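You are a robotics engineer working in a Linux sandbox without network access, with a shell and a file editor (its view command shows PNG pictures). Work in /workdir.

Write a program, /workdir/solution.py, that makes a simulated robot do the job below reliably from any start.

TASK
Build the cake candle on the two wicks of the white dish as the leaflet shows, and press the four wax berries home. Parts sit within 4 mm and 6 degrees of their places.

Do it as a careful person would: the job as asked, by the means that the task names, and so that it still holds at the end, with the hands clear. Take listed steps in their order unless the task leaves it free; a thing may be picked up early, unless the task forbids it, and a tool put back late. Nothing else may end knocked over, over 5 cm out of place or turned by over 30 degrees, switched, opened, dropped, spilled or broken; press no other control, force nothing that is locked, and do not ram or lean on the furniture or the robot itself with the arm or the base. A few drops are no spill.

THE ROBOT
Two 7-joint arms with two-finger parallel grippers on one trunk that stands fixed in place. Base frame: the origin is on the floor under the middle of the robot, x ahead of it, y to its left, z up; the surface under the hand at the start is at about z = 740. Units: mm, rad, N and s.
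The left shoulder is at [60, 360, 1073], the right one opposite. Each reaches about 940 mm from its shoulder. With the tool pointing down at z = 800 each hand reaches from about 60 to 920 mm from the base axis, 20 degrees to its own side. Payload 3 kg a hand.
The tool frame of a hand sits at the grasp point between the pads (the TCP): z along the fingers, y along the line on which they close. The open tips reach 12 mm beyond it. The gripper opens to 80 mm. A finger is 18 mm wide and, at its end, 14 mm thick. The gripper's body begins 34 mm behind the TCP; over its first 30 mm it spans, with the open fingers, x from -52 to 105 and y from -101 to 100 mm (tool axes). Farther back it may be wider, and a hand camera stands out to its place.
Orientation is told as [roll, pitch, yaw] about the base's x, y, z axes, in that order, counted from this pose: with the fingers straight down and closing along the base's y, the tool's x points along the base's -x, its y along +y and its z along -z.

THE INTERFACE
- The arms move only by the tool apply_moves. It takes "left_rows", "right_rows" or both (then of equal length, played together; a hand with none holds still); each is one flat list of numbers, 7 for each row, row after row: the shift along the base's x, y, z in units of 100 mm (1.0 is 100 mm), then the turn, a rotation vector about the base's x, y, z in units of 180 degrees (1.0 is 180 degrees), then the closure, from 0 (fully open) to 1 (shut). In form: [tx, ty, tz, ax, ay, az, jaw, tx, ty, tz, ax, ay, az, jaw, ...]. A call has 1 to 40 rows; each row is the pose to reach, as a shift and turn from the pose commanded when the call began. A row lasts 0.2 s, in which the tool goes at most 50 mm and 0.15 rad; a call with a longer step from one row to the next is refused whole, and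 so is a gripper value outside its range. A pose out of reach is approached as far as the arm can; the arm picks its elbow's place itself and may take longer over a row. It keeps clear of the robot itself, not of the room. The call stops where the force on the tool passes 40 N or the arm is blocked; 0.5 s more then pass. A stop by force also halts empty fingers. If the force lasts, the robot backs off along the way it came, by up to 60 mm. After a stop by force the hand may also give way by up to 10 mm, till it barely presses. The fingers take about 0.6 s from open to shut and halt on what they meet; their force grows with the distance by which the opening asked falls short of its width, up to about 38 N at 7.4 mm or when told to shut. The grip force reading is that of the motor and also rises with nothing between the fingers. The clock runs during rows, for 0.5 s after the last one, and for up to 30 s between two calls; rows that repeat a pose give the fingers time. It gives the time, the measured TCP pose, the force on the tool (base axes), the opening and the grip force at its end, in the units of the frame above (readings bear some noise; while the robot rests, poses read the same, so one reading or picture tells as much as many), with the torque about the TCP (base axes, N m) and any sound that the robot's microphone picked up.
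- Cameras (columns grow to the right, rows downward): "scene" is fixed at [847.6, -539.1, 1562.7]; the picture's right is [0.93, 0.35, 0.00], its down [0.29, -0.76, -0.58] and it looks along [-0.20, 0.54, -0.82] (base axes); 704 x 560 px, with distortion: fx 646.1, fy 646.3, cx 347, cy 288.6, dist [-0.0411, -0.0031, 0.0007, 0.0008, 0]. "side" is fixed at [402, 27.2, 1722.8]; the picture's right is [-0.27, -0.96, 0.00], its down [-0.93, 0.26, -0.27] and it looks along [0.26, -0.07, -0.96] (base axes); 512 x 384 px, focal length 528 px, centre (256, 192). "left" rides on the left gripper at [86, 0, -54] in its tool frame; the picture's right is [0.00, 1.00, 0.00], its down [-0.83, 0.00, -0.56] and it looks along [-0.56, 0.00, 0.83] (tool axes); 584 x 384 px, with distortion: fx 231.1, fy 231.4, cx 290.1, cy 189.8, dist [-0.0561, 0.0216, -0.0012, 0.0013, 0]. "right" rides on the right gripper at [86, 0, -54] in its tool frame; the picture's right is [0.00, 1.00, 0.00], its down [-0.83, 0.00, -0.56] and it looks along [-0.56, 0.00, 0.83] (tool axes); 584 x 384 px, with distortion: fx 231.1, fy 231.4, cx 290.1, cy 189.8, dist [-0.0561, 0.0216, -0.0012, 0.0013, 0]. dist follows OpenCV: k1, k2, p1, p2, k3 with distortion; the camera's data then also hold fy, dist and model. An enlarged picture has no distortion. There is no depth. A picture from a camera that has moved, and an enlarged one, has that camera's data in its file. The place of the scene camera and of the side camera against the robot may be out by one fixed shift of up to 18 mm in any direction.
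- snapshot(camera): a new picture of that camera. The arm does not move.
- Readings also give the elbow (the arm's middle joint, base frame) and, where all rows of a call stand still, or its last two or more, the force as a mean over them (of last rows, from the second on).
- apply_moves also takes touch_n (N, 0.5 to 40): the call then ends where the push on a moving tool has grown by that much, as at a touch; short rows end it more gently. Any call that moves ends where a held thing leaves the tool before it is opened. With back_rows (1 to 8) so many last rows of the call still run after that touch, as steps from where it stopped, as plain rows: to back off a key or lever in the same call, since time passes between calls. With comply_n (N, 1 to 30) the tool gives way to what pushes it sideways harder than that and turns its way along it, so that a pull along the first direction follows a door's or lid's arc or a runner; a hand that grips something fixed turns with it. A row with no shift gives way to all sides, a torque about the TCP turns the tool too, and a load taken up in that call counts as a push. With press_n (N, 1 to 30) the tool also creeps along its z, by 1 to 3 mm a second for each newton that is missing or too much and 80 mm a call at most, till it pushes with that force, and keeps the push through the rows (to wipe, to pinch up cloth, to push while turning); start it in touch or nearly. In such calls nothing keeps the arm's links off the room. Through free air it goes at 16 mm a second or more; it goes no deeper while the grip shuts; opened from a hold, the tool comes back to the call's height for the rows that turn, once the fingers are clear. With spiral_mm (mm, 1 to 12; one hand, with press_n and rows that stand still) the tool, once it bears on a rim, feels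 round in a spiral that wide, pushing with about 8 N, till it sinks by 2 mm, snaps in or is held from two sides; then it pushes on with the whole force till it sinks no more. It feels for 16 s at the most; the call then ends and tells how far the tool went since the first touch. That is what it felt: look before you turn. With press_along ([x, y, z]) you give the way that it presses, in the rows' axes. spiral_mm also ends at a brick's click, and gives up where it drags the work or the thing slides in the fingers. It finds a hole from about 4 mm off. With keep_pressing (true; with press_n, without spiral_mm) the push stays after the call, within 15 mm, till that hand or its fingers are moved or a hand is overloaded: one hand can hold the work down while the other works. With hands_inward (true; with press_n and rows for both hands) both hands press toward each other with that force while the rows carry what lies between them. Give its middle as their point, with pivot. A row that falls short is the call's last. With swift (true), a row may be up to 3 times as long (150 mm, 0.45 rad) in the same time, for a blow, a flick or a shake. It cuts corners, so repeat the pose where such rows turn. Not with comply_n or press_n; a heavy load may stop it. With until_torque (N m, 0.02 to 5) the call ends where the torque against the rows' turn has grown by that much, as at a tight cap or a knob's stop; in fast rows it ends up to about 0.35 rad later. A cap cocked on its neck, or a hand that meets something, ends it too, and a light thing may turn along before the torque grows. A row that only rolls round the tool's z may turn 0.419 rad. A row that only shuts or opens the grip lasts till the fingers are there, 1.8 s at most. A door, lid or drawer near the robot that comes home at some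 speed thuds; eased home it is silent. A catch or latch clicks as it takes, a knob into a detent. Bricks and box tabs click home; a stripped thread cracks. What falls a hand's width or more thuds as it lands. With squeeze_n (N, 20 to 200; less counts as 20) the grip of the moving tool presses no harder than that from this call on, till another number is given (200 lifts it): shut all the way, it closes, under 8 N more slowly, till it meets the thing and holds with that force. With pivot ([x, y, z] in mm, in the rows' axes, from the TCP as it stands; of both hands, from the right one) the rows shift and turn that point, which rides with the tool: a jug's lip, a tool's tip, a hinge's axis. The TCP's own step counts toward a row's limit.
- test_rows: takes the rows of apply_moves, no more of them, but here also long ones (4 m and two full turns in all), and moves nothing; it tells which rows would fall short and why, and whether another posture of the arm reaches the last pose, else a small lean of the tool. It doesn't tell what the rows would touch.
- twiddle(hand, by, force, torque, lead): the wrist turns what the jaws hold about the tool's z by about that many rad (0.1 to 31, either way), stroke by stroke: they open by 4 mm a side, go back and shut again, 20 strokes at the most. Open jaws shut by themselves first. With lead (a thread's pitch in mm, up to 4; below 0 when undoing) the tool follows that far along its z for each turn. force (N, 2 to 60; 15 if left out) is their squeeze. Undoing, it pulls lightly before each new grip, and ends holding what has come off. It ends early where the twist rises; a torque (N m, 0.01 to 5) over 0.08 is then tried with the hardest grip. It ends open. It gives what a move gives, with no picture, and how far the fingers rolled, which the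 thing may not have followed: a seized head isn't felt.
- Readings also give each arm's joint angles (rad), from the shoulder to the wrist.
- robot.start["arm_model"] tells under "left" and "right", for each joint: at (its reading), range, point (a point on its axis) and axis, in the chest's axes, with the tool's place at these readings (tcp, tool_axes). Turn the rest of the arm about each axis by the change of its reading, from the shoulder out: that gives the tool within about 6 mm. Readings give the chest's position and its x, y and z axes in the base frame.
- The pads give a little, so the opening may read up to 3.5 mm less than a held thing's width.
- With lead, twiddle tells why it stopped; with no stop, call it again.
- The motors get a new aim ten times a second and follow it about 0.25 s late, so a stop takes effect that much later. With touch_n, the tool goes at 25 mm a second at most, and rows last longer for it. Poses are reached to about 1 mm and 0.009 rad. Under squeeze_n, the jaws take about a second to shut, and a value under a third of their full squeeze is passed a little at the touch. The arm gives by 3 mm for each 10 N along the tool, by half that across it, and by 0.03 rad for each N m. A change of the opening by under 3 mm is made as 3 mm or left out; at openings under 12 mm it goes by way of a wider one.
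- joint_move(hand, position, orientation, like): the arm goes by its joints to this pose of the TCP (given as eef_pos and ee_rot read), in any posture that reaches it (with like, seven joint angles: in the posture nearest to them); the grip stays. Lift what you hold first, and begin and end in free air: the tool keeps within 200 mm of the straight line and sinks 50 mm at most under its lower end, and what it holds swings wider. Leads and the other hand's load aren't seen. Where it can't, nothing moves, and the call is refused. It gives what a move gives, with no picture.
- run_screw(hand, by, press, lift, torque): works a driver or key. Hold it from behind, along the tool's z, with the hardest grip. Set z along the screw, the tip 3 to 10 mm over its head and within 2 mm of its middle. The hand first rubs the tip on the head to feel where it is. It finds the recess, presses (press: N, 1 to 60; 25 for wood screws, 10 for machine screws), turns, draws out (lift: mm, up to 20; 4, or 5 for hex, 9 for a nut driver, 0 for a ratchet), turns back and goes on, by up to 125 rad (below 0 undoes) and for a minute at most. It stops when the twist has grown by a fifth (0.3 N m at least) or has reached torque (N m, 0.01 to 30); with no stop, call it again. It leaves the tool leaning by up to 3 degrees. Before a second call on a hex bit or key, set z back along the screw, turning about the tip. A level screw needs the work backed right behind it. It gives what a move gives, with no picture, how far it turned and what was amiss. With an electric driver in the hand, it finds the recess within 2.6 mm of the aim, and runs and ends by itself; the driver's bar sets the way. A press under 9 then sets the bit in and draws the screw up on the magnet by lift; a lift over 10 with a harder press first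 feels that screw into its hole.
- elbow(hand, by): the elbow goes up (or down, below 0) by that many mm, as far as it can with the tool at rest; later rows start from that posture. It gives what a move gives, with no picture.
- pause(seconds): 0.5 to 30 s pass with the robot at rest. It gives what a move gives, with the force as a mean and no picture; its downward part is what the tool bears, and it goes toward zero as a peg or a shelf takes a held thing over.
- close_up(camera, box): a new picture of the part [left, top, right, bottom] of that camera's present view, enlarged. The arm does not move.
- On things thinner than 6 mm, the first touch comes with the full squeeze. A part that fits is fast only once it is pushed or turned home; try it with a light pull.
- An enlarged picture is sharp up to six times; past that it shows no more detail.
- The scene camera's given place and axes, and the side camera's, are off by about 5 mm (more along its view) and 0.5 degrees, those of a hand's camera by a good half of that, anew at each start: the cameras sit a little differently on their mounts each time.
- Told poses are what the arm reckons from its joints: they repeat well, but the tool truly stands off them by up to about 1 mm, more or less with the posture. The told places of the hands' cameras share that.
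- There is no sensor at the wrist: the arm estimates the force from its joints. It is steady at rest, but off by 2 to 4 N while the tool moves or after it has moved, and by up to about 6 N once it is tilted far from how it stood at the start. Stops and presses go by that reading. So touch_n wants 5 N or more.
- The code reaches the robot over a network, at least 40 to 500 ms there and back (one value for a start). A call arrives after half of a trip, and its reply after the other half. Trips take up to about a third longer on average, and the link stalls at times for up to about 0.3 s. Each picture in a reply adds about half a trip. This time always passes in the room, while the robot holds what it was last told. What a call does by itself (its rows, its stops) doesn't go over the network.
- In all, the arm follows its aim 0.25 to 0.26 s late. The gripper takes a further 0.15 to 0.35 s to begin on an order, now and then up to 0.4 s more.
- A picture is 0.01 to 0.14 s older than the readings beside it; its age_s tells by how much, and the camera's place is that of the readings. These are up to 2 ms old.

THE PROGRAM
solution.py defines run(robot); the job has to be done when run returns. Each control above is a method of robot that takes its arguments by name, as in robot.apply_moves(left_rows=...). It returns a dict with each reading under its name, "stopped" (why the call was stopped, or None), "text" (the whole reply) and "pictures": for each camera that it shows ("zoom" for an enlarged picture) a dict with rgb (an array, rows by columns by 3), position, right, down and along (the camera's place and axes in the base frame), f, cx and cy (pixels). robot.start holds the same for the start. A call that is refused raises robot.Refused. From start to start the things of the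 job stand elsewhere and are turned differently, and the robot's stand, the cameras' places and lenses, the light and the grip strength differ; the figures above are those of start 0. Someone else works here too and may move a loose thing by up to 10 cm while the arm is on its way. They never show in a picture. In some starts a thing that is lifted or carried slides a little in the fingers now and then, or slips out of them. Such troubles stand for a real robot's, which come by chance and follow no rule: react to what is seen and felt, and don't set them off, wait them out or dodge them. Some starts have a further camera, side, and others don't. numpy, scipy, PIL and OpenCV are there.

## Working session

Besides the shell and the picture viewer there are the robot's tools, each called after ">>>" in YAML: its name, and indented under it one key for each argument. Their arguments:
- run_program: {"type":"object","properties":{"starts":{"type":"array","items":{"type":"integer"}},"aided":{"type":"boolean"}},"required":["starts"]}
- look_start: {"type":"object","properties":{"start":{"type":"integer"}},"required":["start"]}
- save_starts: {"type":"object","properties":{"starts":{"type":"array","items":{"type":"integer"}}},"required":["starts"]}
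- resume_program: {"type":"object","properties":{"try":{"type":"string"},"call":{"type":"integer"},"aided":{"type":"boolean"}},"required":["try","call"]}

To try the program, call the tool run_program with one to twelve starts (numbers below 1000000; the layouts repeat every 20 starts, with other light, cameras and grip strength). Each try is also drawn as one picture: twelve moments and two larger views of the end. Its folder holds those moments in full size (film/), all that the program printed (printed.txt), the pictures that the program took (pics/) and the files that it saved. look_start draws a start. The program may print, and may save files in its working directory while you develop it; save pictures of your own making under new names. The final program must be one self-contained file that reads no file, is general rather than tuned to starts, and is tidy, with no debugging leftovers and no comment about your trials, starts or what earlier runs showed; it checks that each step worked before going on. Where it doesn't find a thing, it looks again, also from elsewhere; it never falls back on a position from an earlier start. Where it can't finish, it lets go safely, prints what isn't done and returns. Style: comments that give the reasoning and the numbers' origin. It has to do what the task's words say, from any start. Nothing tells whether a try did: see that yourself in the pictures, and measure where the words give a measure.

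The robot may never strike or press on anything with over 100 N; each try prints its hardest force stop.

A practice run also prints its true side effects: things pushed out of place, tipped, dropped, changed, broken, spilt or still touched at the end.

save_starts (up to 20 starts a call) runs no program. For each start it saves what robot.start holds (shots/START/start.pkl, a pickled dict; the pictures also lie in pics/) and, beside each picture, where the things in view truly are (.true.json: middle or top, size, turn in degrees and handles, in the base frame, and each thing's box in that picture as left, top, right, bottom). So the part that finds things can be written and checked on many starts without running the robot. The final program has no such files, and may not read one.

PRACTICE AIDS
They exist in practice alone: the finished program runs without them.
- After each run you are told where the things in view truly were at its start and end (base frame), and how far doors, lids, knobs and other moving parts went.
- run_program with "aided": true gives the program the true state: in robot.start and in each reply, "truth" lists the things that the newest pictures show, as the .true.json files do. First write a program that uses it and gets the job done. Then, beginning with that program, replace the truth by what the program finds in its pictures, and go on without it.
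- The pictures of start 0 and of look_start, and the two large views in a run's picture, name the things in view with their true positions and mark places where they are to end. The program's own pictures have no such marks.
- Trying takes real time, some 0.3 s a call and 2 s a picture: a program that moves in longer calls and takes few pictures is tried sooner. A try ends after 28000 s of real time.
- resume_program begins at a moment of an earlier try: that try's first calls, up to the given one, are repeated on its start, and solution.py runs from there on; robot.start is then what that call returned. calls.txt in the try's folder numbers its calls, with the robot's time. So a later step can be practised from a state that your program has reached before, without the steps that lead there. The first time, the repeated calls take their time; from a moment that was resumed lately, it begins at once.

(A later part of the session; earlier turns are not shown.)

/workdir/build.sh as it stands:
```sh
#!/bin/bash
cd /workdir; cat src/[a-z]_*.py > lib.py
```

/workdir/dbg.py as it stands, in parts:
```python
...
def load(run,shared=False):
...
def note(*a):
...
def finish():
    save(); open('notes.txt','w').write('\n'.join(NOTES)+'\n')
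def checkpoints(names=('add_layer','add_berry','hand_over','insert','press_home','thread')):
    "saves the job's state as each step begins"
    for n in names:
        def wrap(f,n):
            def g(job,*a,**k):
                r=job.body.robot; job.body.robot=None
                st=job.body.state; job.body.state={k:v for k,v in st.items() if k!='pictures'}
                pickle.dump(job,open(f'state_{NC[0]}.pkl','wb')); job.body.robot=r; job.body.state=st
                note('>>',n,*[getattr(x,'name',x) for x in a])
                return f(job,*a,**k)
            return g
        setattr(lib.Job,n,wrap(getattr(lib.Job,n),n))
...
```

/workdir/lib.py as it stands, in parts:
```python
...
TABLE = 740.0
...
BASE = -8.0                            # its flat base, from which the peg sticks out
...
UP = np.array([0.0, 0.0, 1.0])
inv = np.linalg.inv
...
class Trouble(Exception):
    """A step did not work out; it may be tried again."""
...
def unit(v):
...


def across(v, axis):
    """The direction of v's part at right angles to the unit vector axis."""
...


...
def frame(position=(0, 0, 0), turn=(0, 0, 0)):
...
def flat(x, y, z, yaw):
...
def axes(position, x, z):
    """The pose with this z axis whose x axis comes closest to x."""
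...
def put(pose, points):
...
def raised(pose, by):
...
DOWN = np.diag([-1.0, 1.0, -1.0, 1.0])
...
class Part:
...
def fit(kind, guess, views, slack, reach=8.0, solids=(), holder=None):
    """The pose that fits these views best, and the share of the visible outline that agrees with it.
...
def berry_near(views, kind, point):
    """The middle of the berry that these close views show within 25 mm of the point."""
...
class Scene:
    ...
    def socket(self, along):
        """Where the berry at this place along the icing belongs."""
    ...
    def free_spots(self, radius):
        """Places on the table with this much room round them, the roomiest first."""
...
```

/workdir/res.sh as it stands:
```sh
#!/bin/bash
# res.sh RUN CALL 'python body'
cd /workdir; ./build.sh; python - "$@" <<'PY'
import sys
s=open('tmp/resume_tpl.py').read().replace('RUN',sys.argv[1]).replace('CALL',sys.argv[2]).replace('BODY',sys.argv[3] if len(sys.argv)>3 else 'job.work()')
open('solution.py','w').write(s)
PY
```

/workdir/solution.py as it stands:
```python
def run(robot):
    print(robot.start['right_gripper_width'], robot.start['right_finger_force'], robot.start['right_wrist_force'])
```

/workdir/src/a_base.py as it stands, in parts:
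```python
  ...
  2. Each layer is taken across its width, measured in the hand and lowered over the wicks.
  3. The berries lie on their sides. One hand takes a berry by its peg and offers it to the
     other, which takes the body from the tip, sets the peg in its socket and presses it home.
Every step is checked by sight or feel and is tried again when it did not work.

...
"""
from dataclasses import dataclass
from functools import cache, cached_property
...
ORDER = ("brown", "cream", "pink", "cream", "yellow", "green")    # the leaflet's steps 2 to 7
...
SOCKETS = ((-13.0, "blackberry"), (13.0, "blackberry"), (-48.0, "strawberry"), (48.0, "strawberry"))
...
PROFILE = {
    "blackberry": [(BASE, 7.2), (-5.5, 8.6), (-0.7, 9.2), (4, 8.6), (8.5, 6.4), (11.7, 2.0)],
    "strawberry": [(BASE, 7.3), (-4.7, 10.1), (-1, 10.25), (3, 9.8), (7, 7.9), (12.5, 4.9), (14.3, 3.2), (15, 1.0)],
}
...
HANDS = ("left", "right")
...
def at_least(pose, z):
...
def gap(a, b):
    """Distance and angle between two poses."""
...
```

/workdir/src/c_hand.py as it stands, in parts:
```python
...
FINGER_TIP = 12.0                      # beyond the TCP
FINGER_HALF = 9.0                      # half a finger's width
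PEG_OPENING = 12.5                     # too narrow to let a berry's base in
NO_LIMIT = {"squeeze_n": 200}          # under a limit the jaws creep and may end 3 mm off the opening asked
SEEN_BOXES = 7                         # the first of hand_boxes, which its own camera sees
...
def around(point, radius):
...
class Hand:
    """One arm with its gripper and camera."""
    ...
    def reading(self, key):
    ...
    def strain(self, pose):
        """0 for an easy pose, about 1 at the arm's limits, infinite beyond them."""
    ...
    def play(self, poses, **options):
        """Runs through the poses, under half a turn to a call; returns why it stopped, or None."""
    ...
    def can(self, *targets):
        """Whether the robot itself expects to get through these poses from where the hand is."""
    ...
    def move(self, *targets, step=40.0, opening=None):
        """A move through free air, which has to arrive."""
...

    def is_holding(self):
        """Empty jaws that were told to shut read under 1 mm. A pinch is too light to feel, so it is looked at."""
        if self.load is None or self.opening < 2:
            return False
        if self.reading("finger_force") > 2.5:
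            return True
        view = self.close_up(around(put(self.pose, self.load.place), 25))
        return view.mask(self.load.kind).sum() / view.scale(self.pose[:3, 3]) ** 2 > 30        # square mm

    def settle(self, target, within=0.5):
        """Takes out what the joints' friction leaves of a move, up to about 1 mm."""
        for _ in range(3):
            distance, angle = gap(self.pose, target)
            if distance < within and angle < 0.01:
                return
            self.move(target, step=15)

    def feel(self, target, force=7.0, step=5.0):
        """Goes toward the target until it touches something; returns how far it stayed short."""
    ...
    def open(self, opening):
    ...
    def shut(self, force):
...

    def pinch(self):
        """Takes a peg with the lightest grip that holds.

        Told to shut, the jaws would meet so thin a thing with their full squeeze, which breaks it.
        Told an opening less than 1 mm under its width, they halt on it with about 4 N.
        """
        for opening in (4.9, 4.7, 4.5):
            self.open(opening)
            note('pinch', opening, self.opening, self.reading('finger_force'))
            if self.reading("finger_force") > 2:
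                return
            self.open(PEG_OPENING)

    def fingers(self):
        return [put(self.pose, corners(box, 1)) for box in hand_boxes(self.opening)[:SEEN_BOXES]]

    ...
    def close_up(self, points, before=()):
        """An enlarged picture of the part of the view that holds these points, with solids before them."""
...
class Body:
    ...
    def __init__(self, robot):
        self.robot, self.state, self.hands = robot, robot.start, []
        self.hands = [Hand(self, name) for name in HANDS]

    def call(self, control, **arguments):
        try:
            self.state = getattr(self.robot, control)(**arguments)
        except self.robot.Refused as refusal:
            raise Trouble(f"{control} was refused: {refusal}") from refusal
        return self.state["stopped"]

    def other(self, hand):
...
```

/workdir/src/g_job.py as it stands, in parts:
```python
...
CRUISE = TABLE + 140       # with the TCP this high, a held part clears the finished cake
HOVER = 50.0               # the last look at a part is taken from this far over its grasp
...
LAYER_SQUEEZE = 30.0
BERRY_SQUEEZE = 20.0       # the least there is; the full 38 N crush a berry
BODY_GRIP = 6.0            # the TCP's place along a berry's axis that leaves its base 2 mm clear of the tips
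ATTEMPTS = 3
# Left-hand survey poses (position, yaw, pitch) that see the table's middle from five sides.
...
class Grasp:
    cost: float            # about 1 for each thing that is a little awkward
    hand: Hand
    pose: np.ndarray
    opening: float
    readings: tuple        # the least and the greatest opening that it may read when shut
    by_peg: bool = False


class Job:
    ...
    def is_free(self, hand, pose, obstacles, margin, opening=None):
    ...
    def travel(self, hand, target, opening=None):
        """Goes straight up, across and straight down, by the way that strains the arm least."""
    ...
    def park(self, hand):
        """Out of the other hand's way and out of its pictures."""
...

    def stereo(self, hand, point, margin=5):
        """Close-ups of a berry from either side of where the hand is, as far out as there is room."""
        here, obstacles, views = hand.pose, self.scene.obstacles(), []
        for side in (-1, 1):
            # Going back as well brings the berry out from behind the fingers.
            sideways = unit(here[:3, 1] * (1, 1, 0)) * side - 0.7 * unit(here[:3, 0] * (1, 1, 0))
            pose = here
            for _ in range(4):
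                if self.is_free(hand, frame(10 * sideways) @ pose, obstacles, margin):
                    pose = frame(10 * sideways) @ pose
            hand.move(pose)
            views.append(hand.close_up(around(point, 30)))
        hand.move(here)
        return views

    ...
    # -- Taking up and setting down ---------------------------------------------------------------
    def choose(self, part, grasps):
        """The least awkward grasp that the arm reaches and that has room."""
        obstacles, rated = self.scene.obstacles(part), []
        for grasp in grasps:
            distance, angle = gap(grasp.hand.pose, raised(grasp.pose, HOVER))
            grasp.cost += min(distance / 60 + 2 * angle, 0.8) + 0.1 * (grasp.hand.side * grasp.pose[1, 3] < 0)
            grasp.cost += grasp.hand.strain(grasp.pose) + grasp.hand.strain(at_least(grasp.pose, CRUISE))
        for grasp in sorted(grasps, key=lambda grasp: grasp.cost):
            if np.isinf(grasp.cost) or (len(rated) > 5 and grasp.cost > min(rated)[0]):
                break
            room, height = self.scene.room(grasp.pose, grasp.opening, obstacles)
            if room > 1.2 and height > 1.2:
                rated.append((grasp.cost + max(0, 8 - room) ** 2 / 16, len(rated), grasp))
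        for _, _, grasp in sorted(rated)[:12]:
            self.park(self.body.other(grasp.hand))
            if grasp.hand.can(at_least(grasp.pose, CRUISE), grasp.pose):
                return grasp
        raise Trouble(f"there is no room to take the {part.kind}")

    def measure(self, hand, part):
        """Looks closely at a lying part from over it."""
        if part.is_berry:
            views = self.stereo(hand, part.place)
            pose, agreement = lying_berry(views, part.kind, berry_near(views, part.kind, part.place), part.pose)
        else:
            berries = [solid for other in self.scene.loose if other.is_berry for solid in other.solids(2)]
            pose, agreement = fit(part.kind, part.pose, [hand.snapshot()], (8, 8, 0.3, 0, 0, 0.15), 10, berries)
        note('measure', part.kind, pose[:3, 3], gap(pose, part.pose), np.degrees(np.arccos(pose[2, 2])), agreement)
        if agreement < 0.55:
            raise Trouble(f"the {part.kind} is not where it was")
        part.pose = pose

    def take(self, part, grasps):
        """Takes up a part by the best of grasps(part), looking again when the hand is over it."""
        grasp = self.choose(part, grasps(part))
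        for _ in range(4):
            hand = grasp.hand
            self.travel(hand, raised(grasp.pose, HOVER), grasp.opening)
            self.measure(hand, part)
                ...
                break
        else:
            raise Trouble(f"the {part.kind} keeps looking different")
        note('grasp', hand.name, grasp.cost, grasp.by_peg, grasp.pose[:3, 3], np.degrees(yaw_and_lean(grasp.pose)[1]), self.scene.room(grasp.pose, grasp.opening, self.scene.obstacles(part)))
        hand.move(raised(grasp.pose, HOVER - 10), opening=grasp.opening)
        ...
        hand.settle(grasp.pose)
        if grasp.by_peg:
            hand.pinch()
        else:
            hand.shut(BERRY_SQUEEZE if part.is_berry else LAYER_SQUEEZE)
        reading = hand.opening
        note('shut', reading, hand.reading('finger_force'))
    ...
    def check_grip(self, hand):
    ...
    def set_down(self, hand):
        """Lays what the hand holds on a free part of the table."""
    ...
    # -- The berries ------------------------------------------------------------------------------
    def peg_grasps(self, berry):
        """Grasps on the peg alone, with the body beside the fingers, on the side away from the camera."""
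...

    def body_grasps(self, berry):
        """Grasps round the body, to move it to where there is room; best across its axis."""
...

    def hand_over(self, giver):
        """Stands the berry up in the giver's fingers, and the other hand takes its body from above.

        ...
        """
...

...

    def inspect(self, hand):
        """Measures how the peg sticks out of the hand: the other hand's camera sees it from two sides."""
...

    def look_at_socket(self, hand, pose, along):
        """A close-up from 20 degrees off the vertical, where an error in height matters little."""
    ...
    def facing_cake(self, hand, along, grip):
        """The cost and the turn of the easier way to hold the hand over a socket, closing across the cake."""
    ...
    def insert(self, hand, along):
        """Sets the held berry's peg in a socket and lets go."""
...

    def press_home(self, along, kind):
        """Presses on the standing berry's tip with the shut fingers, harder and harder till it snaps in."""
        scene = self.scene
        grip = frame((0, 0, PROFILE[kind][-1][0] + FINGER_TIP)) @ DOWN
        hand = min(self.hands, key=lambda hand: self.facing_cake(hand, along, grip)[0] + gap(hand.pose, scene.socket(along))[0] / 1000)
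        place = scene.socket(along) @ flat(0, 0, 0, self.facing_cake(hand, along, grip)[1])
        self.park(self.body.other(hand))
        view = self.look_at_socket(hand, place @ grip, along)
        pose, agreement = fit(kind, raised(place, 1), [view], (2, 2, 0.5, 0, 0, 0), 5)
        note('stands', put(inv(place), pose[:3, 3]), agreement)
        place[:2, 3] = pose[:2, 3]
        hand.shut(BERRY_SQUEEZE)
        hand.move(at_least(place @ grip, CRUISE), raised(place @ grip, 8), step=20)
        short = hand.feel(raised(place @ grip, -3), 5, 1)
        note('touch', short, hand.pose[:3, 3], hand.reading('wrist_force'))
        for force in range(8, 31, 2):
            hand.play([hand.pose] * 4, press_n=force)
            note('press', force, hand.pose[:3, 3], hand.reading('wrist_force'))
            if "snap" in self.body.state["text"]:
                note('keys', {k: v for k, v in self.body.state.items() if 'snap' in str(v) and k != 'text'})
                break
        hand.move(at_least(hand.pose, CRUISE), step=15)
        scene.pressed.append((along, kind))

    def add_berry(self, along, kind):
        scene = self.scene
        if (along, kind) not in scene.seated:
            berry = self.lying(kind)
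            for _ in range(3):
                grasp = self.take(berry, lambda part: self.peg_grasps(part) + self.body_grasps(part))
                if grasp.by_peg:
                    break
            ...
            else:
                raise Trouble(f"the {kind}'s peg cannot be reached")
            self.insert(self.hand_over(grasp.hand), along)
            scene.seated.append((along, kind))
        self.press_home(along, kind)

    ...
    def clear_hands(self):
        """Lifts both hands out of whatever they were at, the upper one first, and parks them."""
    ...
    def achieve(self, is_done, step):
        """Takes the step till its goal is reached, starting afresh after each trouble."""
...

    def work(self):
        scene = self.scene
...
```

View /workdir/tmp/s.png

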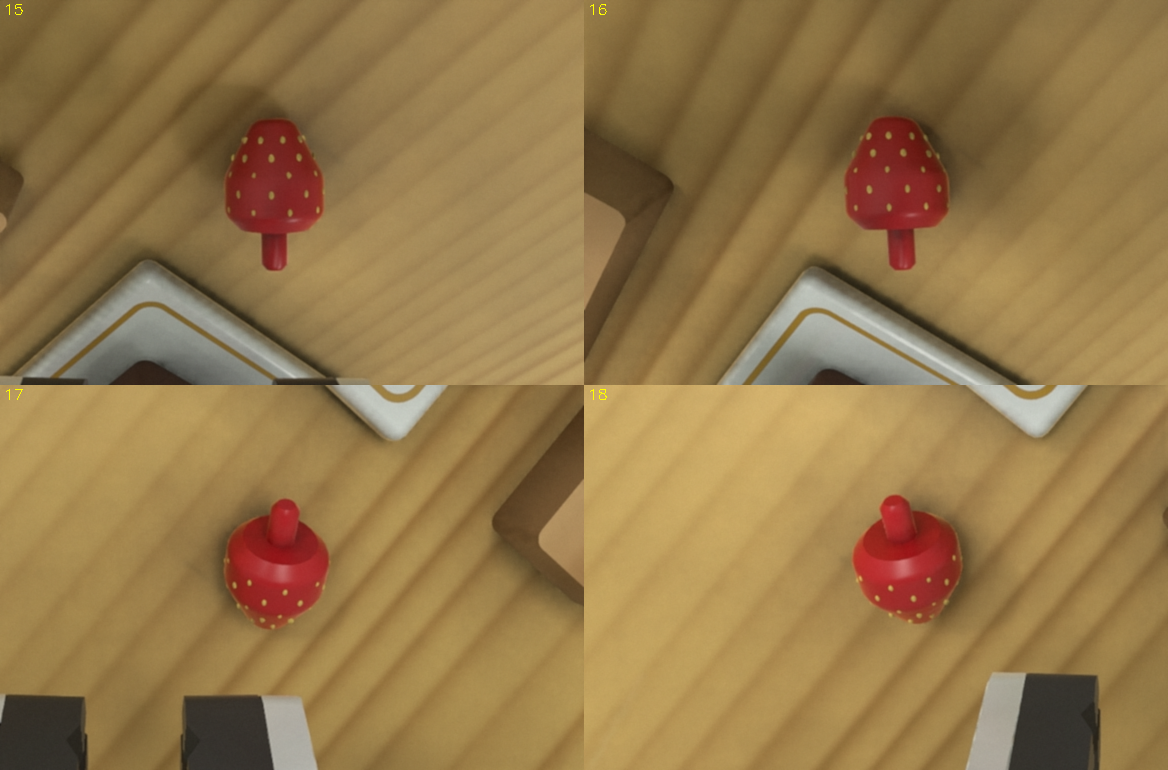

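```bash
cd /workdir && cp -r src tmp/src_pinch && python - <<'E'
import re
s=open('src/g_job.py').read()
a=s.index('    def peg_grasps'); b=s.index('    def body_grasps')
s=s[:a]+'''    def square_grasps(self, berry):
        """Grasps across the berry's axis that leave its base clear of the fingers, on the camera's side."""
        axis, grasps = berry.pose[:3, 2], []
        if abs(axis[2]) > 0.7:
            return grasps
        for pitch, roll, depth, hand in product((0, 10, -10), (0, 10, -10, 20, -20), (4.5, 6, 7.5), self.hands):
            # The fingers keep 1.5 mm behind the base's plane over the 8 mm to either side of the axis.
            edge = put(berry.pose, (0, 0, BASE + 1.5 + 8 * abs(np.tan(np.radians(pitch)))))
            square = axes(edge, -axis, across(-UP, axis)) @ frame(turn=(np.radians(roll), 0, 0))
            pose = square @ frame(turn=(0, np.radians(pitch), 0)) @ frame((-FINGER_HALF, 0, -depth))
            cost = abs(pitch) / 20 + abs(roll) / 20 + (depth - 4.5) / 6
            grasps.append(Grasp(cost, hand, pose, BERRY_OPENING, BERRY_READINGS, square=True))
        return grasps

'''+s[b:]
a=s.index('    def hand_over'); b=s.index('    def inspect')
s=s[:a]+'''    def sight_berry(self, watcher, guess, kind, before=()):
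        """The pose of a berry that the other hand bears, as the watcher's own arm reckons it."""
        views = self.stereo(watcher, guess[:3, 3], before)
        guess = frame(berry_near(views, kind, guess[:3, 3]) - guess[:3, 3]) @ guess
        pose, agreement = fit(kind, guess, views, (3, 3, 3, 0.2, 0.2, 0), 5)
        note('sight', watcher.name, pose[:3, 3], pose[:3, 2], agreement)
        if agreement < 0.5 or pose[2, 2] < 0.93:
            raise Trouble(f"the {kind} does not stand upright")
        return pose

    def meeting_place(self, hand):
        """Where the held berry is stood up: its pose as the hand faces it, and as the other hand does."""
        helper, obstacles = self.body.other(hand), self.scene.obstacles()
        for height, spot, swing in product((160, 190, 220), self.scene.free_spots(35)[:240:4], np.radians([10, 0])):
            mine, theirs = [flat(*spot, TABLE + height, (swing - np.pi / 2) * each.side) for each in (hand, helper)]
            poses = [(hand, mine @ inv(hand.load.pose)), (hand, mine @ FROM_ABOVE), (hand, raised(mine @ FROM_ABOVE, HOVER)),
                     (helper, theirs @ inv(RESTING)), (helper, theirs @ LOOKING_ON @ inv(RESTING))]
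            if all(each.strain(pose) < 0.2 and self.is_free(each, pose, obstacles, 20, 40) for each, pose in poses):
                return mine, theirs
        raise Trouble("there is no room for the hands to meet")

    def stand_up(self, hand):
        """Turns a grip across a berry into one from its tip.

        The hand holds the berry upright, and the helper's fingers come under its base with the
        peg between them. There it rests while the hand lets go and comes again from above.
        The helper never grips: the jaws meet a thing as thin as the peg with their full squeeze.
        """
        helper, berry = self.body.other(hand), hand.load
        berry.pose = axes(berry.place, (0, 0, 1), berry.pose[:3, 2])
        mine, theirs = self.meeting_place(hand)
        self.travel(hand, mine @ inv(berry.pose))
        self.travel(helper, theirs @ LOOKING_ON @ inv(RESTING), 30)
        self.check_grip(hand)
        seen = self.sight_berry(helper, hand.pose @ berry.pose, berry.kind, hand.fingers())
        note('peg', put(inv(hand.pose @ berry.pose) @ seen, (0, 0, BASE)))
        under = frame(put(seen, (0, 0, BASE - 1)) - put(theirs, (0, 0, BASE))) @ theirs @ inv(RESTING)
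        helper.move(raised(under @ frame((0, 0, -40)), -14), raised(under, -14), step=20, opening=SLOT + 4)
        helper.settle(raised(under, -14))
        short = helper.feel(under, 6, 2)
        note('under', short, helper.reading('wrist_force'), helper.opening)
        if short > 4:
            raise Trouble(f"the {berry.kind}'s peg does not go between the fingers")
        self.check_grip(hand)
        helper.open(SLOT)
        hand.open(BERRY_OPENING + 4)
        note('slot', helper.opening, helper.reading('finger_force'))
        back = hand.pose @ frame((0, 0, -40))
        hand.move(back, raised(back, HOVER), raised(mine @ FROM_ABOVE, HOVER - 5), step=20)
        seen = self.sight_berry(hand, helper.pose @ RESTING, berry.kind)
        note('rests', put(inv(helper.pose), seen[:3, 3]))
        seen = frame(seen[:3, 3] - mine[:3, 3]) @ mine
        hand.move(raised(seen @ FROM_ABOVE, 25))
        if hand.feel(seen @ FROM_ABOVE) > 3:
            raise Trouble("the hands met too early")
        hand.settle(seen @ FROM_ABOVE)
        hand.shut(BERRY_SQUEEZE)
        note('taken', hand.opening, hand.reading('finger_force'))
        hand.load = Part(berry.kind, inv(hand.pose) @ seen)
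        helper.open(20)
        helper.move(helper.pose @ frame((0, 0, -60)), step=20)
        self.check_grip(hand)

'''+s[b:]
s=s.replace('''    by_peg: bool = False
''','''    square: bool = False   # it lets a berry be stood up
''')
s=s.replace('''BODY_GRIP = 6.0            # the TCP's place along a berry's axis that leaves its base 2 mm clear of the tips
''','''BERRY_OPENING = 30.0
BERRY_READINGS = (14, 23)
SLOT = 8.5                 # between the peg's 5.4 mm and the base's 14.4 mm
# The tool's pose on an upright berry that leaves the base 2 mm clear of the tips; a berry's pose
# on the sides of a level hand's fingers; and from where that hand's camera sees the peg level.
FROM_ABOVE = frame((0, 0, BASE + 2 + FINGER_TIP)) @ DOWN
RESTING = axes((BASE - FINGER_HALF, 0, 2), (0, 0, 1), (-1, 0, 0))
LOOKING_ON = frame((-85, 0, 60))
''')
s=s.replace('''        if grasp.by_peg:
            hand.pinch()
        else:
            hand.shut(BERRY_SQUEEZE if part.is_berry else LAYER_SQUEEZE)
''','''        hand.shut(BERRY_SQUEEZE if part.is_berry else LAYER_SQUEEZE)
''')
s=s.replace('grasp.cost, grasp.by_peg,','grasp.cost, grasp.square,')
s=s.replace('''self.peg_grasps(part) + self.body_grasps(part))
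                if grasp.by_peg:''','''self.square_grasps(part) + self.body_grasps(part))
                if grasp.square:''')
s=s.replace('''                raise Trouble(f"the {kind}'s peg cannot be reached")
            self.insert(self.hand_over(grasp.hand), along)
''','''                raise Trouble(f"the {kind} cannot be taken across its axis")
            self.stand_up(grasp.hand)
            self.insert(grasp.hand, along)
''')
s=s.replace('''    def stereo(self, hand, point, margin=5):''','''    def stereo(self, hand, point, before=()):''')
s=s.replace('''            sideways = unit(here[:3, 1] * (1, 1, 0)) * side - 0.7 * unit(here[:3, 0] * (1, 1, 0))''','''            sideways = (side * here[:3, 1] - 0.7 * here[:3, 0]) * (1, 1, 0)''')
s=s.replace('''frame(10 * sideways) @ pose, obstacles, margin):''','''frame(10 * sideways) @ pose, obstacles, 5):''')
s=s.replace('''hand.close_up(around(point, 30)))
        hand.move(here)''','''hand.close_up(around(point, 30), before))
        hand.move(here)''')
open('src/g_job.py','w').write(s)
s=open('src/c_hand.py').read()
a=s.index('    def pinch'); b=s.index('    def fingers')
s=s[:a]+s[b:]
a=s.index('    def is_holding'); b=s.index('    def settle')
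s=s[:a]+'''    def is_holding(self):
        """Jaws that lose what they hold shut to under 1 mm; a berry is the thinnest load."""
        return self.load is not None and self.opening > 12

'''+s[b:]
s=s.replace('''PEG_OPENING = 12.5                     # too narrow to let a berry's base in
''','')
open('src/c_hand.py','w').write(s)
s=open('dbg.py').read().replace("'hand_over'","'stand_up'"); open('dbg.py','w').write(s)
E
./res.sh 027_start4 464; cat solution.py
```

```text
import sys; sys.path.insert(0,'/workdir')
from lib import *
import dbg
def run(robot):
    dbg.attach(robot); dbg.count(robot); job=dbg.restore(robot,'027_start4',464); dbg.checkpoints()
    try:
        job.work()
    finally: dbg.finish()
```

>>> resume_program:
  try: "027_start4"
  call: 464

```text
start 4: the program ran to its end; ended at 763 s after 176 calls; force stops 0; side effects: none; picture: runs/030_start4/film.png
truly, at the start (base frame, mm): wicked cake dish middle [647.0, -22.0, 787.0], turned -91.0 degrees; brown wax sponge middle [771.0, 161.0, 747.0], turned -90.0 degrees; wax cream layer middle [521.0, -148.0, 745.0], turned -8.0 degrees; pink wax sponge middle [544.0, -253.0, 747.0], turned -27.0 degrees; wax cream layer middle [547.0, 174.0, 745.0], turned -85.0 degrees; yellow wax sponge middle [465.0, -7.0, 747.0], turned -63.0 degrees; green wax icing middle [708.0, -201.0, 746.0], turned -177.0 degrees; wax strawberry middle [561.0, 60.0, 750.0], turned 103.0 degrees; wax blackberry middle [634.0, 103.0, 749.0], turned 118.0 degrees; wax blackberry middle [432.0, -126.0, 749.0], turned -75.0 degrees; wax strawberry middle [684.0, -139.0, 750.0], turned 4.0 degrees; red tape gun middle [603.0, 326.0, 769.0], turned 0.0 degrees; brown carton right wall middle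 [570.0, 505.0, 744.0], turned to 2.0 degrees (shut 90.0, open 0.0); brown carton right bottom flap middle [490.0, 505.0, 744.0], turned to -0.0 degrees (shut 90.0, open 0.0); brown carton right top flap middle [650.0, 505.0, 744.0], turned to -0.0 degrees (shut 90.0, open 0.0); brown carton back wall middle [570.0, 535.0, 750.0], turned to 178.0 degrees (shut 90.0, open 0.0)
truly, at the end (base frame, mm): wicked cake dish middle [647.0, -22.0, 787.0], turned -91.0 degrees; brown wax sponge middle [647.0, -21.0, 756.0], turned -90.0 degrees; wax cream layer middle [647.0, -23.0, 768.0], turned 90.0 degrees; pink wax sponge middle [647.0, -21.0, 780.0], turned -91.0 degrees; wax cream layer middle [647.0, -21.0, 792.0], turned -91.0 degrees; yellow wax sponge middle [647.0, -21.0, 804.0], turned -91.0 degrees; green wax icing middle [647.0, -21.0, 816.0], turned 90.0 degrees; wax strawberry middle [647.0, -69.0, 829.0], turned -135.0 degrees; wax blackberry middle [647.0, -34.0, 827.0], turned 86.0 degrees; wax blackberry middle [646.0, -8.0, 827.0], turned -88.0 degrees; wax strawberry middle [646.0, 27.0, 829.0], turned -121.0 degrees; brown carton right bottom flap middle [490.0, 505.0, 744.0], turned to -0.0 degrees (shut 90.0, open 0.0); brown carton back bottom flap middle [486.0, 535.0, 750.0], turned to 0.0 degrees (shut 90.0, open 0.0); brown carton right wall middle [570.0, 505.0, 744.0], turned to 2.0 degrees (shut 90.0, open 0.0); unwicked tin middle [620.0, -408.0, 753.0], turned -90.0 degrees; red tape gun middle [603.0, 326.0, 769.0], turned 0.0 degrees
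truly, parts that move: brown carton right wall turns from 90 (shut) to 0 (open) degrees: 2 at the start, 2 to 2 on the way, 2 at the end; brown carton right bottom flap turns from 90 (shut) to 0 (open) degrees: -0 at the start, -0 to -0 on the way, -0 at the end; brown carton right top flap turns from 90 (shut) to 0 (open) degrees: -0 at the start, -0 to -0 on the way, -0 at the end; brown carton back wall turns from 90 (shut) to 0 (open) degrees: 178 at the start, 178 to 178 on the way, 178 at the end; brown carton back bottom flap turns from 90 (shut) to 0 (open) degrees: 0 at the start, 0 to 0 on the way, 0 at the end
Starting afresh: the strawberry keeps looking different.
6 [(-13.0, 'blackberry'), (13.0, 'blackberry'), (-48.0, 'strawberry'), (48.0, 'strawberry')]
```

```bash
cd /workdir && cut -c1-200 runs/030_start4/notes.txt | grep -v slab
```

```text
-1 c464 >> add_berry 48.0 strawberry
1 c477 measure strawberry [684.0 -139.5 751.6] [2.70 3.13] 112.4 0.82
3 c486 measure strawberry [684.0 -139.3 750.4] [1.23 0.13] 115.3 0.86
5 c496 measure strawberry [683.9 -139.7 750.2] [0.49 0.03] 117.1 0.84
7 c506 measure strawberry [683.9 -139.3 750.6] [0.52 0.01] 116.3 0.88
7 c507 TROUBLE the strawberry keeps looking different
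17 c534 >> add_berry 48.0 strawberry
19 c543 measure strawberry [683.9 -139.3 750.6] [0.51 3.00] 116.7 0.88
21 c553 measure strawberry [683.8 -139.7 751.2] [0.80 0.01] 117.5 0.83
21 c554 grasp right 0.55 True [687.7 -143.9 756.7] [0.00 27.5 0.00] [8.90 1.91]
21 c558 shut 18.7 18.5
21 c559 >> stand_up right
23 c572 sight left [480.6 2.04 902.5] [-0.02 -0.06 1.00] 0.83
23 c572 peg [2.63 -0.83 -5.77]
23 c574 under 0.02 [-2.30 1.30 -0.80] 12.6
23 c578 slot 9.40 0.00
25 c584 sight right [479.3 1.85 901.2] [-0.01 0.01 1.00] 0.95
25 c584 rests [-16.6 -0.92 2.33]
25 c591 taken 19.1 18.5
25 c594 >> insert right 48.0
28 c606 inspect [0.07 0.57 5.59] [0.44 0.04 4.98] [-0.02 0.01 -1.00] [0.78 -0.09 21.8] 0.89
29 c613 icing [-0.35 0.08 0.96] 1.00
30 c614 socket [-0.54 0.12 -0.60] 25.7
30 c617 insert 0.72 [0.00 4.00 3.60] 19.4
30 c619 >> press_home 48.0 strawberry
31 c623 icing [-0.23 -0.10 0.67] 1.00
32 c624 stands [1.53 0.64 0.98] 0.86
32 c628 touch 4.37 [646.9 28.4 858.4] [-0.20 0.30 1.20]
32 c629 press 8 [647.1 28.2 858.1] [-0.10 1.30 7.70]
32 c630 press 10 [647.6 28.4 857.9] [-0.70 1.40 10.6]
32 c631 press 12 [647.7 28.8 857.8] [-0.40 -0.40 13.6]
32 c632 press 14 [648.4 28.9 857.6] [-0.10 0.10 14.6]
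32 c633 SOUND [heard: snap]
32 c633 press 16 [647.9 28.6 856.6] [-1.40 -1.80 15.5]
32 c633 keys {'heard': 'snap'}
```

View /workdir/runs/030_start4/film.png

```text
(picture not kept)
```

```bash
cd /workdir && python tmp/sheet.py runs/030_start4 3 400 "[22,23,24,25,26,27,28,30,32]"
```

```text
(no output)
```

View /workdir/tmp/s.png

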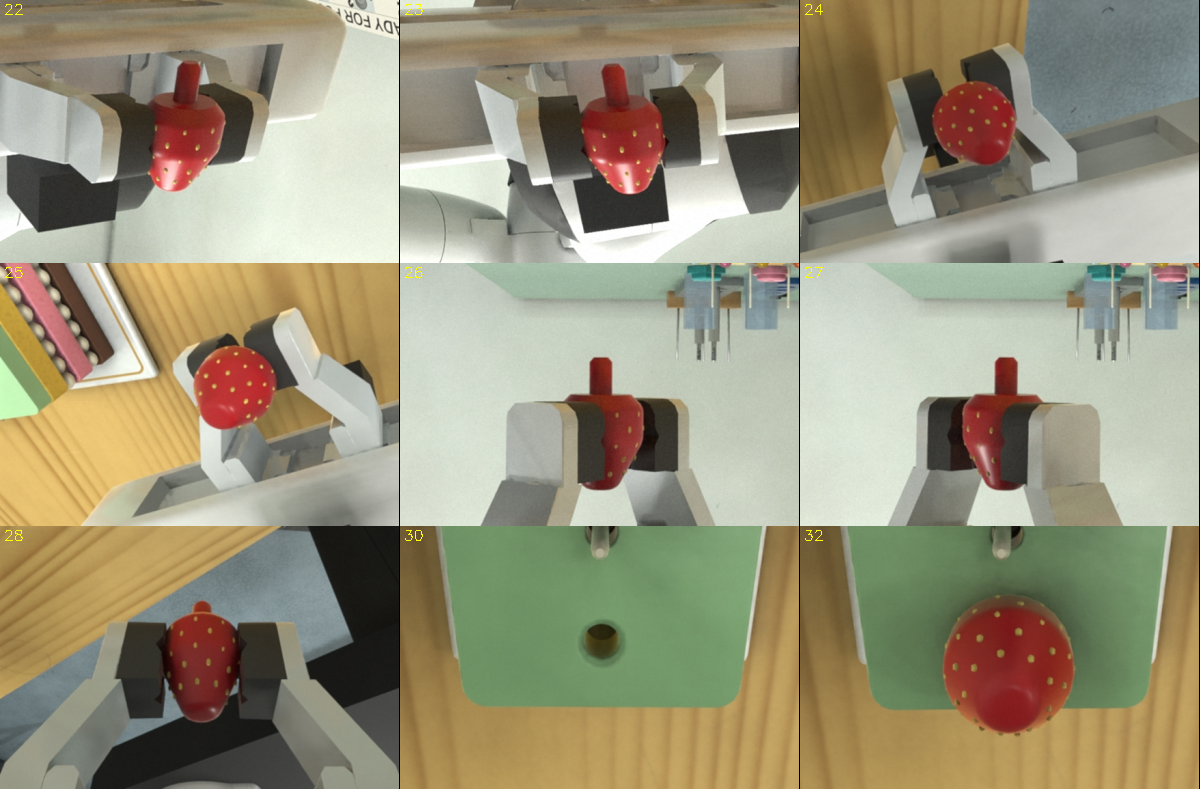

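```bash
cd /workdir && python - <<'E'
s=open('src/g_job.py').read()
a=s.index('    def choose'); b=s.index('    def measure')
s=s[:a]+'''    def choose(self, part, grasps):
        """The index of the least awkward grasp that the arm reaches and that has room."""
        obstacles, rated = self.scene.obstacles(part), []
        for grasp in grasps:
            distance, angle = gap(grasp.hand.pose, raised(grasp.pose, HOVER))
            grasp.cost += min(distance / 60 + 2 * angle, 0.8) + 0.1 * (grasp.hand.side * grasp.pose[1, 3] < 0)
            grasp.cost += grasp.hand.strain(grasp.pose) + grasp.hand.strain(at_least(grasp.pose, CRUISE))
        for index, grasp in sorted(enumerate(grasps), key=lambda entry: entry[1].cost):
            if np.isinf(grasp.cost) or (len(rated) > 5 and grasp.cost > min(rated)[0]):
                break
            room, height = self.scene.room(grasp.pose, grasp.opening, obstacles)
            if room > 1.2 and height > 1.2:
                rated.append((grasp.cost + max(0, 8 - room) ** 2 / 16, index))
        for _, index in sorted(rated)[:12]:
            grasp = grasps[index]
            self.park(self.body.other(grasp.hand))
            if grasp.hand.can(at_least(grasp.pose, CRUISE), grasp.pose):
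                return index
        raise Trouble(f"there is no room to take the {part.kind}")

'''+s[b:]
a=s.index('        grasp = self.choose(part, grasps(part))\n        for _ in range(4):'); b=s.index("        note('grasp'")
s=s[:a]+'''        options = grasps(part)
        for _ in range(4):
            index = self.choose(part, options)
            planned = options[index]
            hand = planned.hand
            self.travel(hand, raised(planned.pose, HOVER), planned.opening)
            self.measure(hand, part)
            options = grasps(part)
            grasp = options[index]
            distance, angle = gap(planned.pose, grasp.pose)
            room, height = self.scene.room(grasp.pose, grasp.opening, self.scene.obstacles(part))
            if distance < 9 and angle < 0.3 and room > 0.8 and height > -0.5 and np.isfinite(hand.strain(grasp.pose)):
                break
        else:
            raise Trouble(f"the {part.kind} keeps looking different")
        grasp.pose = raised(grasp.pose, max(0, 1.2 - height))
'''+s[b:]
s=s.replace('''        axis, grasps = berry.pose[:3, 2], []
        if abs(axis[2]) > 0.7:
            return grasps
        for pitch, roll, depth, hand in product((0, 10, -10)''','''        axis, grasps = berry.pose[:3, 2], []
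        for pitch, roll, depth, hand in product((0, 10, -10)''')
s=s.replace('''            cost = abs(pitch) / 20 + abs(roll) / 20 + (depth - 4.5) / 6
''','''            cost = abs(pitch) / 20 + abs(roll) / 20 + (depth - 4.5) / 6 if abs(axis[2]) < 0.7 else np.inf
''')
s=s.replace("SLOT = 8.5 ","SLOT = 8.0 ")
s=s.replace("opening=SLOT + 4)","opening=SLOT + 4.5)")
a=s.index('    def stand_up'); b=s.index('    def inspect')
s=s[:a]+'''    def support(self, helper, hand, place):
        """Brings the helper's fingers under the base of the berry that the hand holds near this place."""
        berry = hand.load
        self.travel(helper, place @ LOOKING_ON @ inv(RESTING), BERRY_OPENING)
        self.check_grip(hand)
        seen = self.sight_berry(helper, hand.pose @ berry.pose, berry.kind, hand.fingers())
        note('peg', put(inv(hand.pose @ berry.pose) @ seen, (0, 0, BASE)))
        under = frame(put(seen, (0, 0, BASE - 1)) - put(place, (0, 0, BASE))) @ place @ inv(RESTING)
        # At first the slot is as wide as it can be without letting the base in.
        helper.move(raised(under @ frame((0, 0, -40)), -14), raised(under, -14), step=20, opening=12.5)
        helper.settle(raised(under, -14))
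        short = helper.feel(under, 6, 2)
        note('under', short, helper.reading('wrist_force'), helper.opening)
        if short > 4 or not hand.is_holding():
            helper.move(raised(under, -14), raised(under @ frame((0, 0, -60)), -14), step=20)
            raise Trouble(f"the {berry.kind}'s peg does not go between the fingers")
        helper.open(SLOT)
        note('slot', helper.opening, helper.reading('finger_force'))

    def stand_up(self, hand):
        """Turns a grip across a berry into one from its tip.

        The hand holds the berry upright, and the helper's fingers come under its base with the
        peg between them. There it rests while the hand lets go and comes again from above.
        The helper never grips: the jaws meet a thing as thin as the peg with their full squeeze.
        """
        helper, berry = self.body.other(hand), hand.load
        berry.pose = axes(berry.place, (0, 0, 1), berry.pose[:3, 2])
        mine, theirs = self.meeting_place(hand)
        self.travel(hand, mine @ inv(berry.pose))
        self.support(helper, hand, theirs)
        hand.open(BERRY_OPENING + 4)
        back = hand.pose @ frame((0, 0, -40))
        hand.move(back, raised(back, HOVER), step=20)
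        for _ in range(3):
            hand.move(raised(mine @ FROM_ABOVE, HOVER), step=20)
            seen = helper.pose @ RESTING
            with suppress(Trouble):        # however it looks, it is safer in the hand than left to fall
                seen = self.sight_berry(hand, seen, berry.kind)
            note('rests', put(inv(helper.pose), seen[:3, 3]))
            seen = frame(seen[:3, 3] - mine[:3, 3]) @ mine
            hand.move(raised(seen @ FROM_ABOVE, 25))
            if hand.feel(seen @ FROM_ABOVE) < 3:
                hand.settle(seen @ FROM_ABOVE)
                break
        hand.shut(BERRY_SQUEEZE)
        note('taken', hand.opening, hand.reading('finger_force'))
        hand.load = Part(berry.kind, inv(hand.pose) @ seen)
        helper.open(20)
        helper.move(helper.pose @ frame((0, 0, -60)), step=20)
        self.check_grip(hand)

'''+s[b:]
a=s.index('    def press_home'); b=s.index('    def add_berry')
s=s[:a]+'''    def press_home(self, along, kind):
        """Presses on the standing berry's tip with the shut fingers, harder and harder till it snaps in."""
        scene = self.scene
        grip = frame((0, 0, PROFILE[kind][-1][0] + FINGER_TIP)) @ DOWN
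        hand = min(self.hands, key=lambda hand: self.facing_cake(hand, along, grip)[0] + gap(hand.pose, scene.socket(along))[0] / 1000)
        place = scene.socket(along) @ flat(0, 0, 0, self.facing_cake(hand, along, grip)[1])
        self.park(self.body.other(hand))
        view = self.look_at_socket(hand, place @ grip, along)
        pose, agreement = fit(kind, raised(place, 1), [view], (2, 2, 0.5, 0, 0, 0), 5)
        note('stands', put(inv(place), pose[:3, 3]), agreement)
        if agreement < 0.5 or gap(pose, place)[0] > 7:
            scene.seated.remove((along, kind))
            raise Trouble(f"the {kind} does not stand in its socket")
        place[:2, 3] = pose[:2, 3]
        hand.shut(BERRY_SQUEEZE)
        hand.move(at_least(place @ grip, CRUISE), raised(place @ grip, 12), step=20)
        short = hand.feel(raised(place @ grip, -3), 5, 1.5)
        note('touch', short, hand.pose[:3, 3], hand.reading('wrist_force'))
        for force in range(8, 29, 2):      # the wax bears 30 N
            if self.body.snapped:
                break
            hand.play([hand.pose] * 4, press_n=force)
            note('press', force, hand.pose[:3, 3], hand.reading('wrist_force'))
        hand.move(at_least(hand.pose, CRUISE), step=15)
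        if not self.body.snapped:
            raise Trouble(f"the {kind} does not snap home")
        scene.pressed.append((along, kind))

'''+s[b:]
s=s.replace('''            self.stand_up(grasp.hand)
''','''            self.stand_up(grasp.hand)
            self.body.snapped = False      # it may snap home as early as it is set in
''')
s=s.replace('''                self.check_grip(hand)
                if short < 3:
                    hand.open(28)''','''                self.check_grip(hand)
                if short < 3 or self.body.snapped:
                    hand.open(28)''')
a=s.index('    def work(self)')
s=s[:a]+'''    def finish(self):
        """Leaves the hands empty and clear of the work, as far as that can be done."""
        for hand in self.hands:
            if hand.is_holding():
                with suppress(Trouble):
                    self.set_down(hand)
        for _ in range(2):
            with suppress(Trouble):
                return self.clear_hands()

    def work(self):
        scene = self.scene
        if all(self.achieve(lambda: scene.stacked > level, self.add_layer) for level in range(len(ORDER))):
            for entry in SOCKETS:
                self.achieve(lambda: entry in scene.pressed, lambda: self.add_berry(*entry))
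        self.finish()
        missing = [f"the {kind} layer" for kind in ORDER[scene.stacked:]]
        missing += [f"a {kind}" for along, kind in SOCKETS if (along, kind) not in scene.pressed]
        print(f"Not done: {', '.join(missing)}." if missing else "The cake candle is built and its berries are home.")
'''
s=s.replace("ATTEMPTS = 3","ATTEMPTS = 4")
open('src/g_job.py','w').write(s)
s=open('src/c_hand.py').read()
s=s.replace('''        self.hands = [Hand(self, name) for name in HANDS]
''','''        self.hands = [Hand(self, name) for name in HANDS]
        self.snapped = False           # whether the microphone has heard a snap since this was last reset
''')
s=s.replace('''        return self.state["stopped"]
''','''        self.snapped |= "snap" in str(self.state.get("heard"))
        return self.state["stopped"]
''')
open('src/c_hand.py','w').write(s)
s=open('src/a_base.py').read()
s=s.replace("from dataclasses import dataclass","from contextlib import suppress\nfrom dataclasses import dataclass")
s=s.replace('''  3. The berries lie on their sides. One hand takes a berry by its peg and offers it to the
     other, which takes the body from the tip, sets the peg in its socket and presses it home.
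''','''  3. The berries lie on their sides. A hand takes one across its body, stands it on the other
     hand's fingers, takes it again from the tip, sets the peg in its socket and presses it home.
''')
open('src/a_base.py','w').write(s)
E
./build.sh; cp tmp/full.py solution.py; python -c "import lib"
```

```text
(no output)
```

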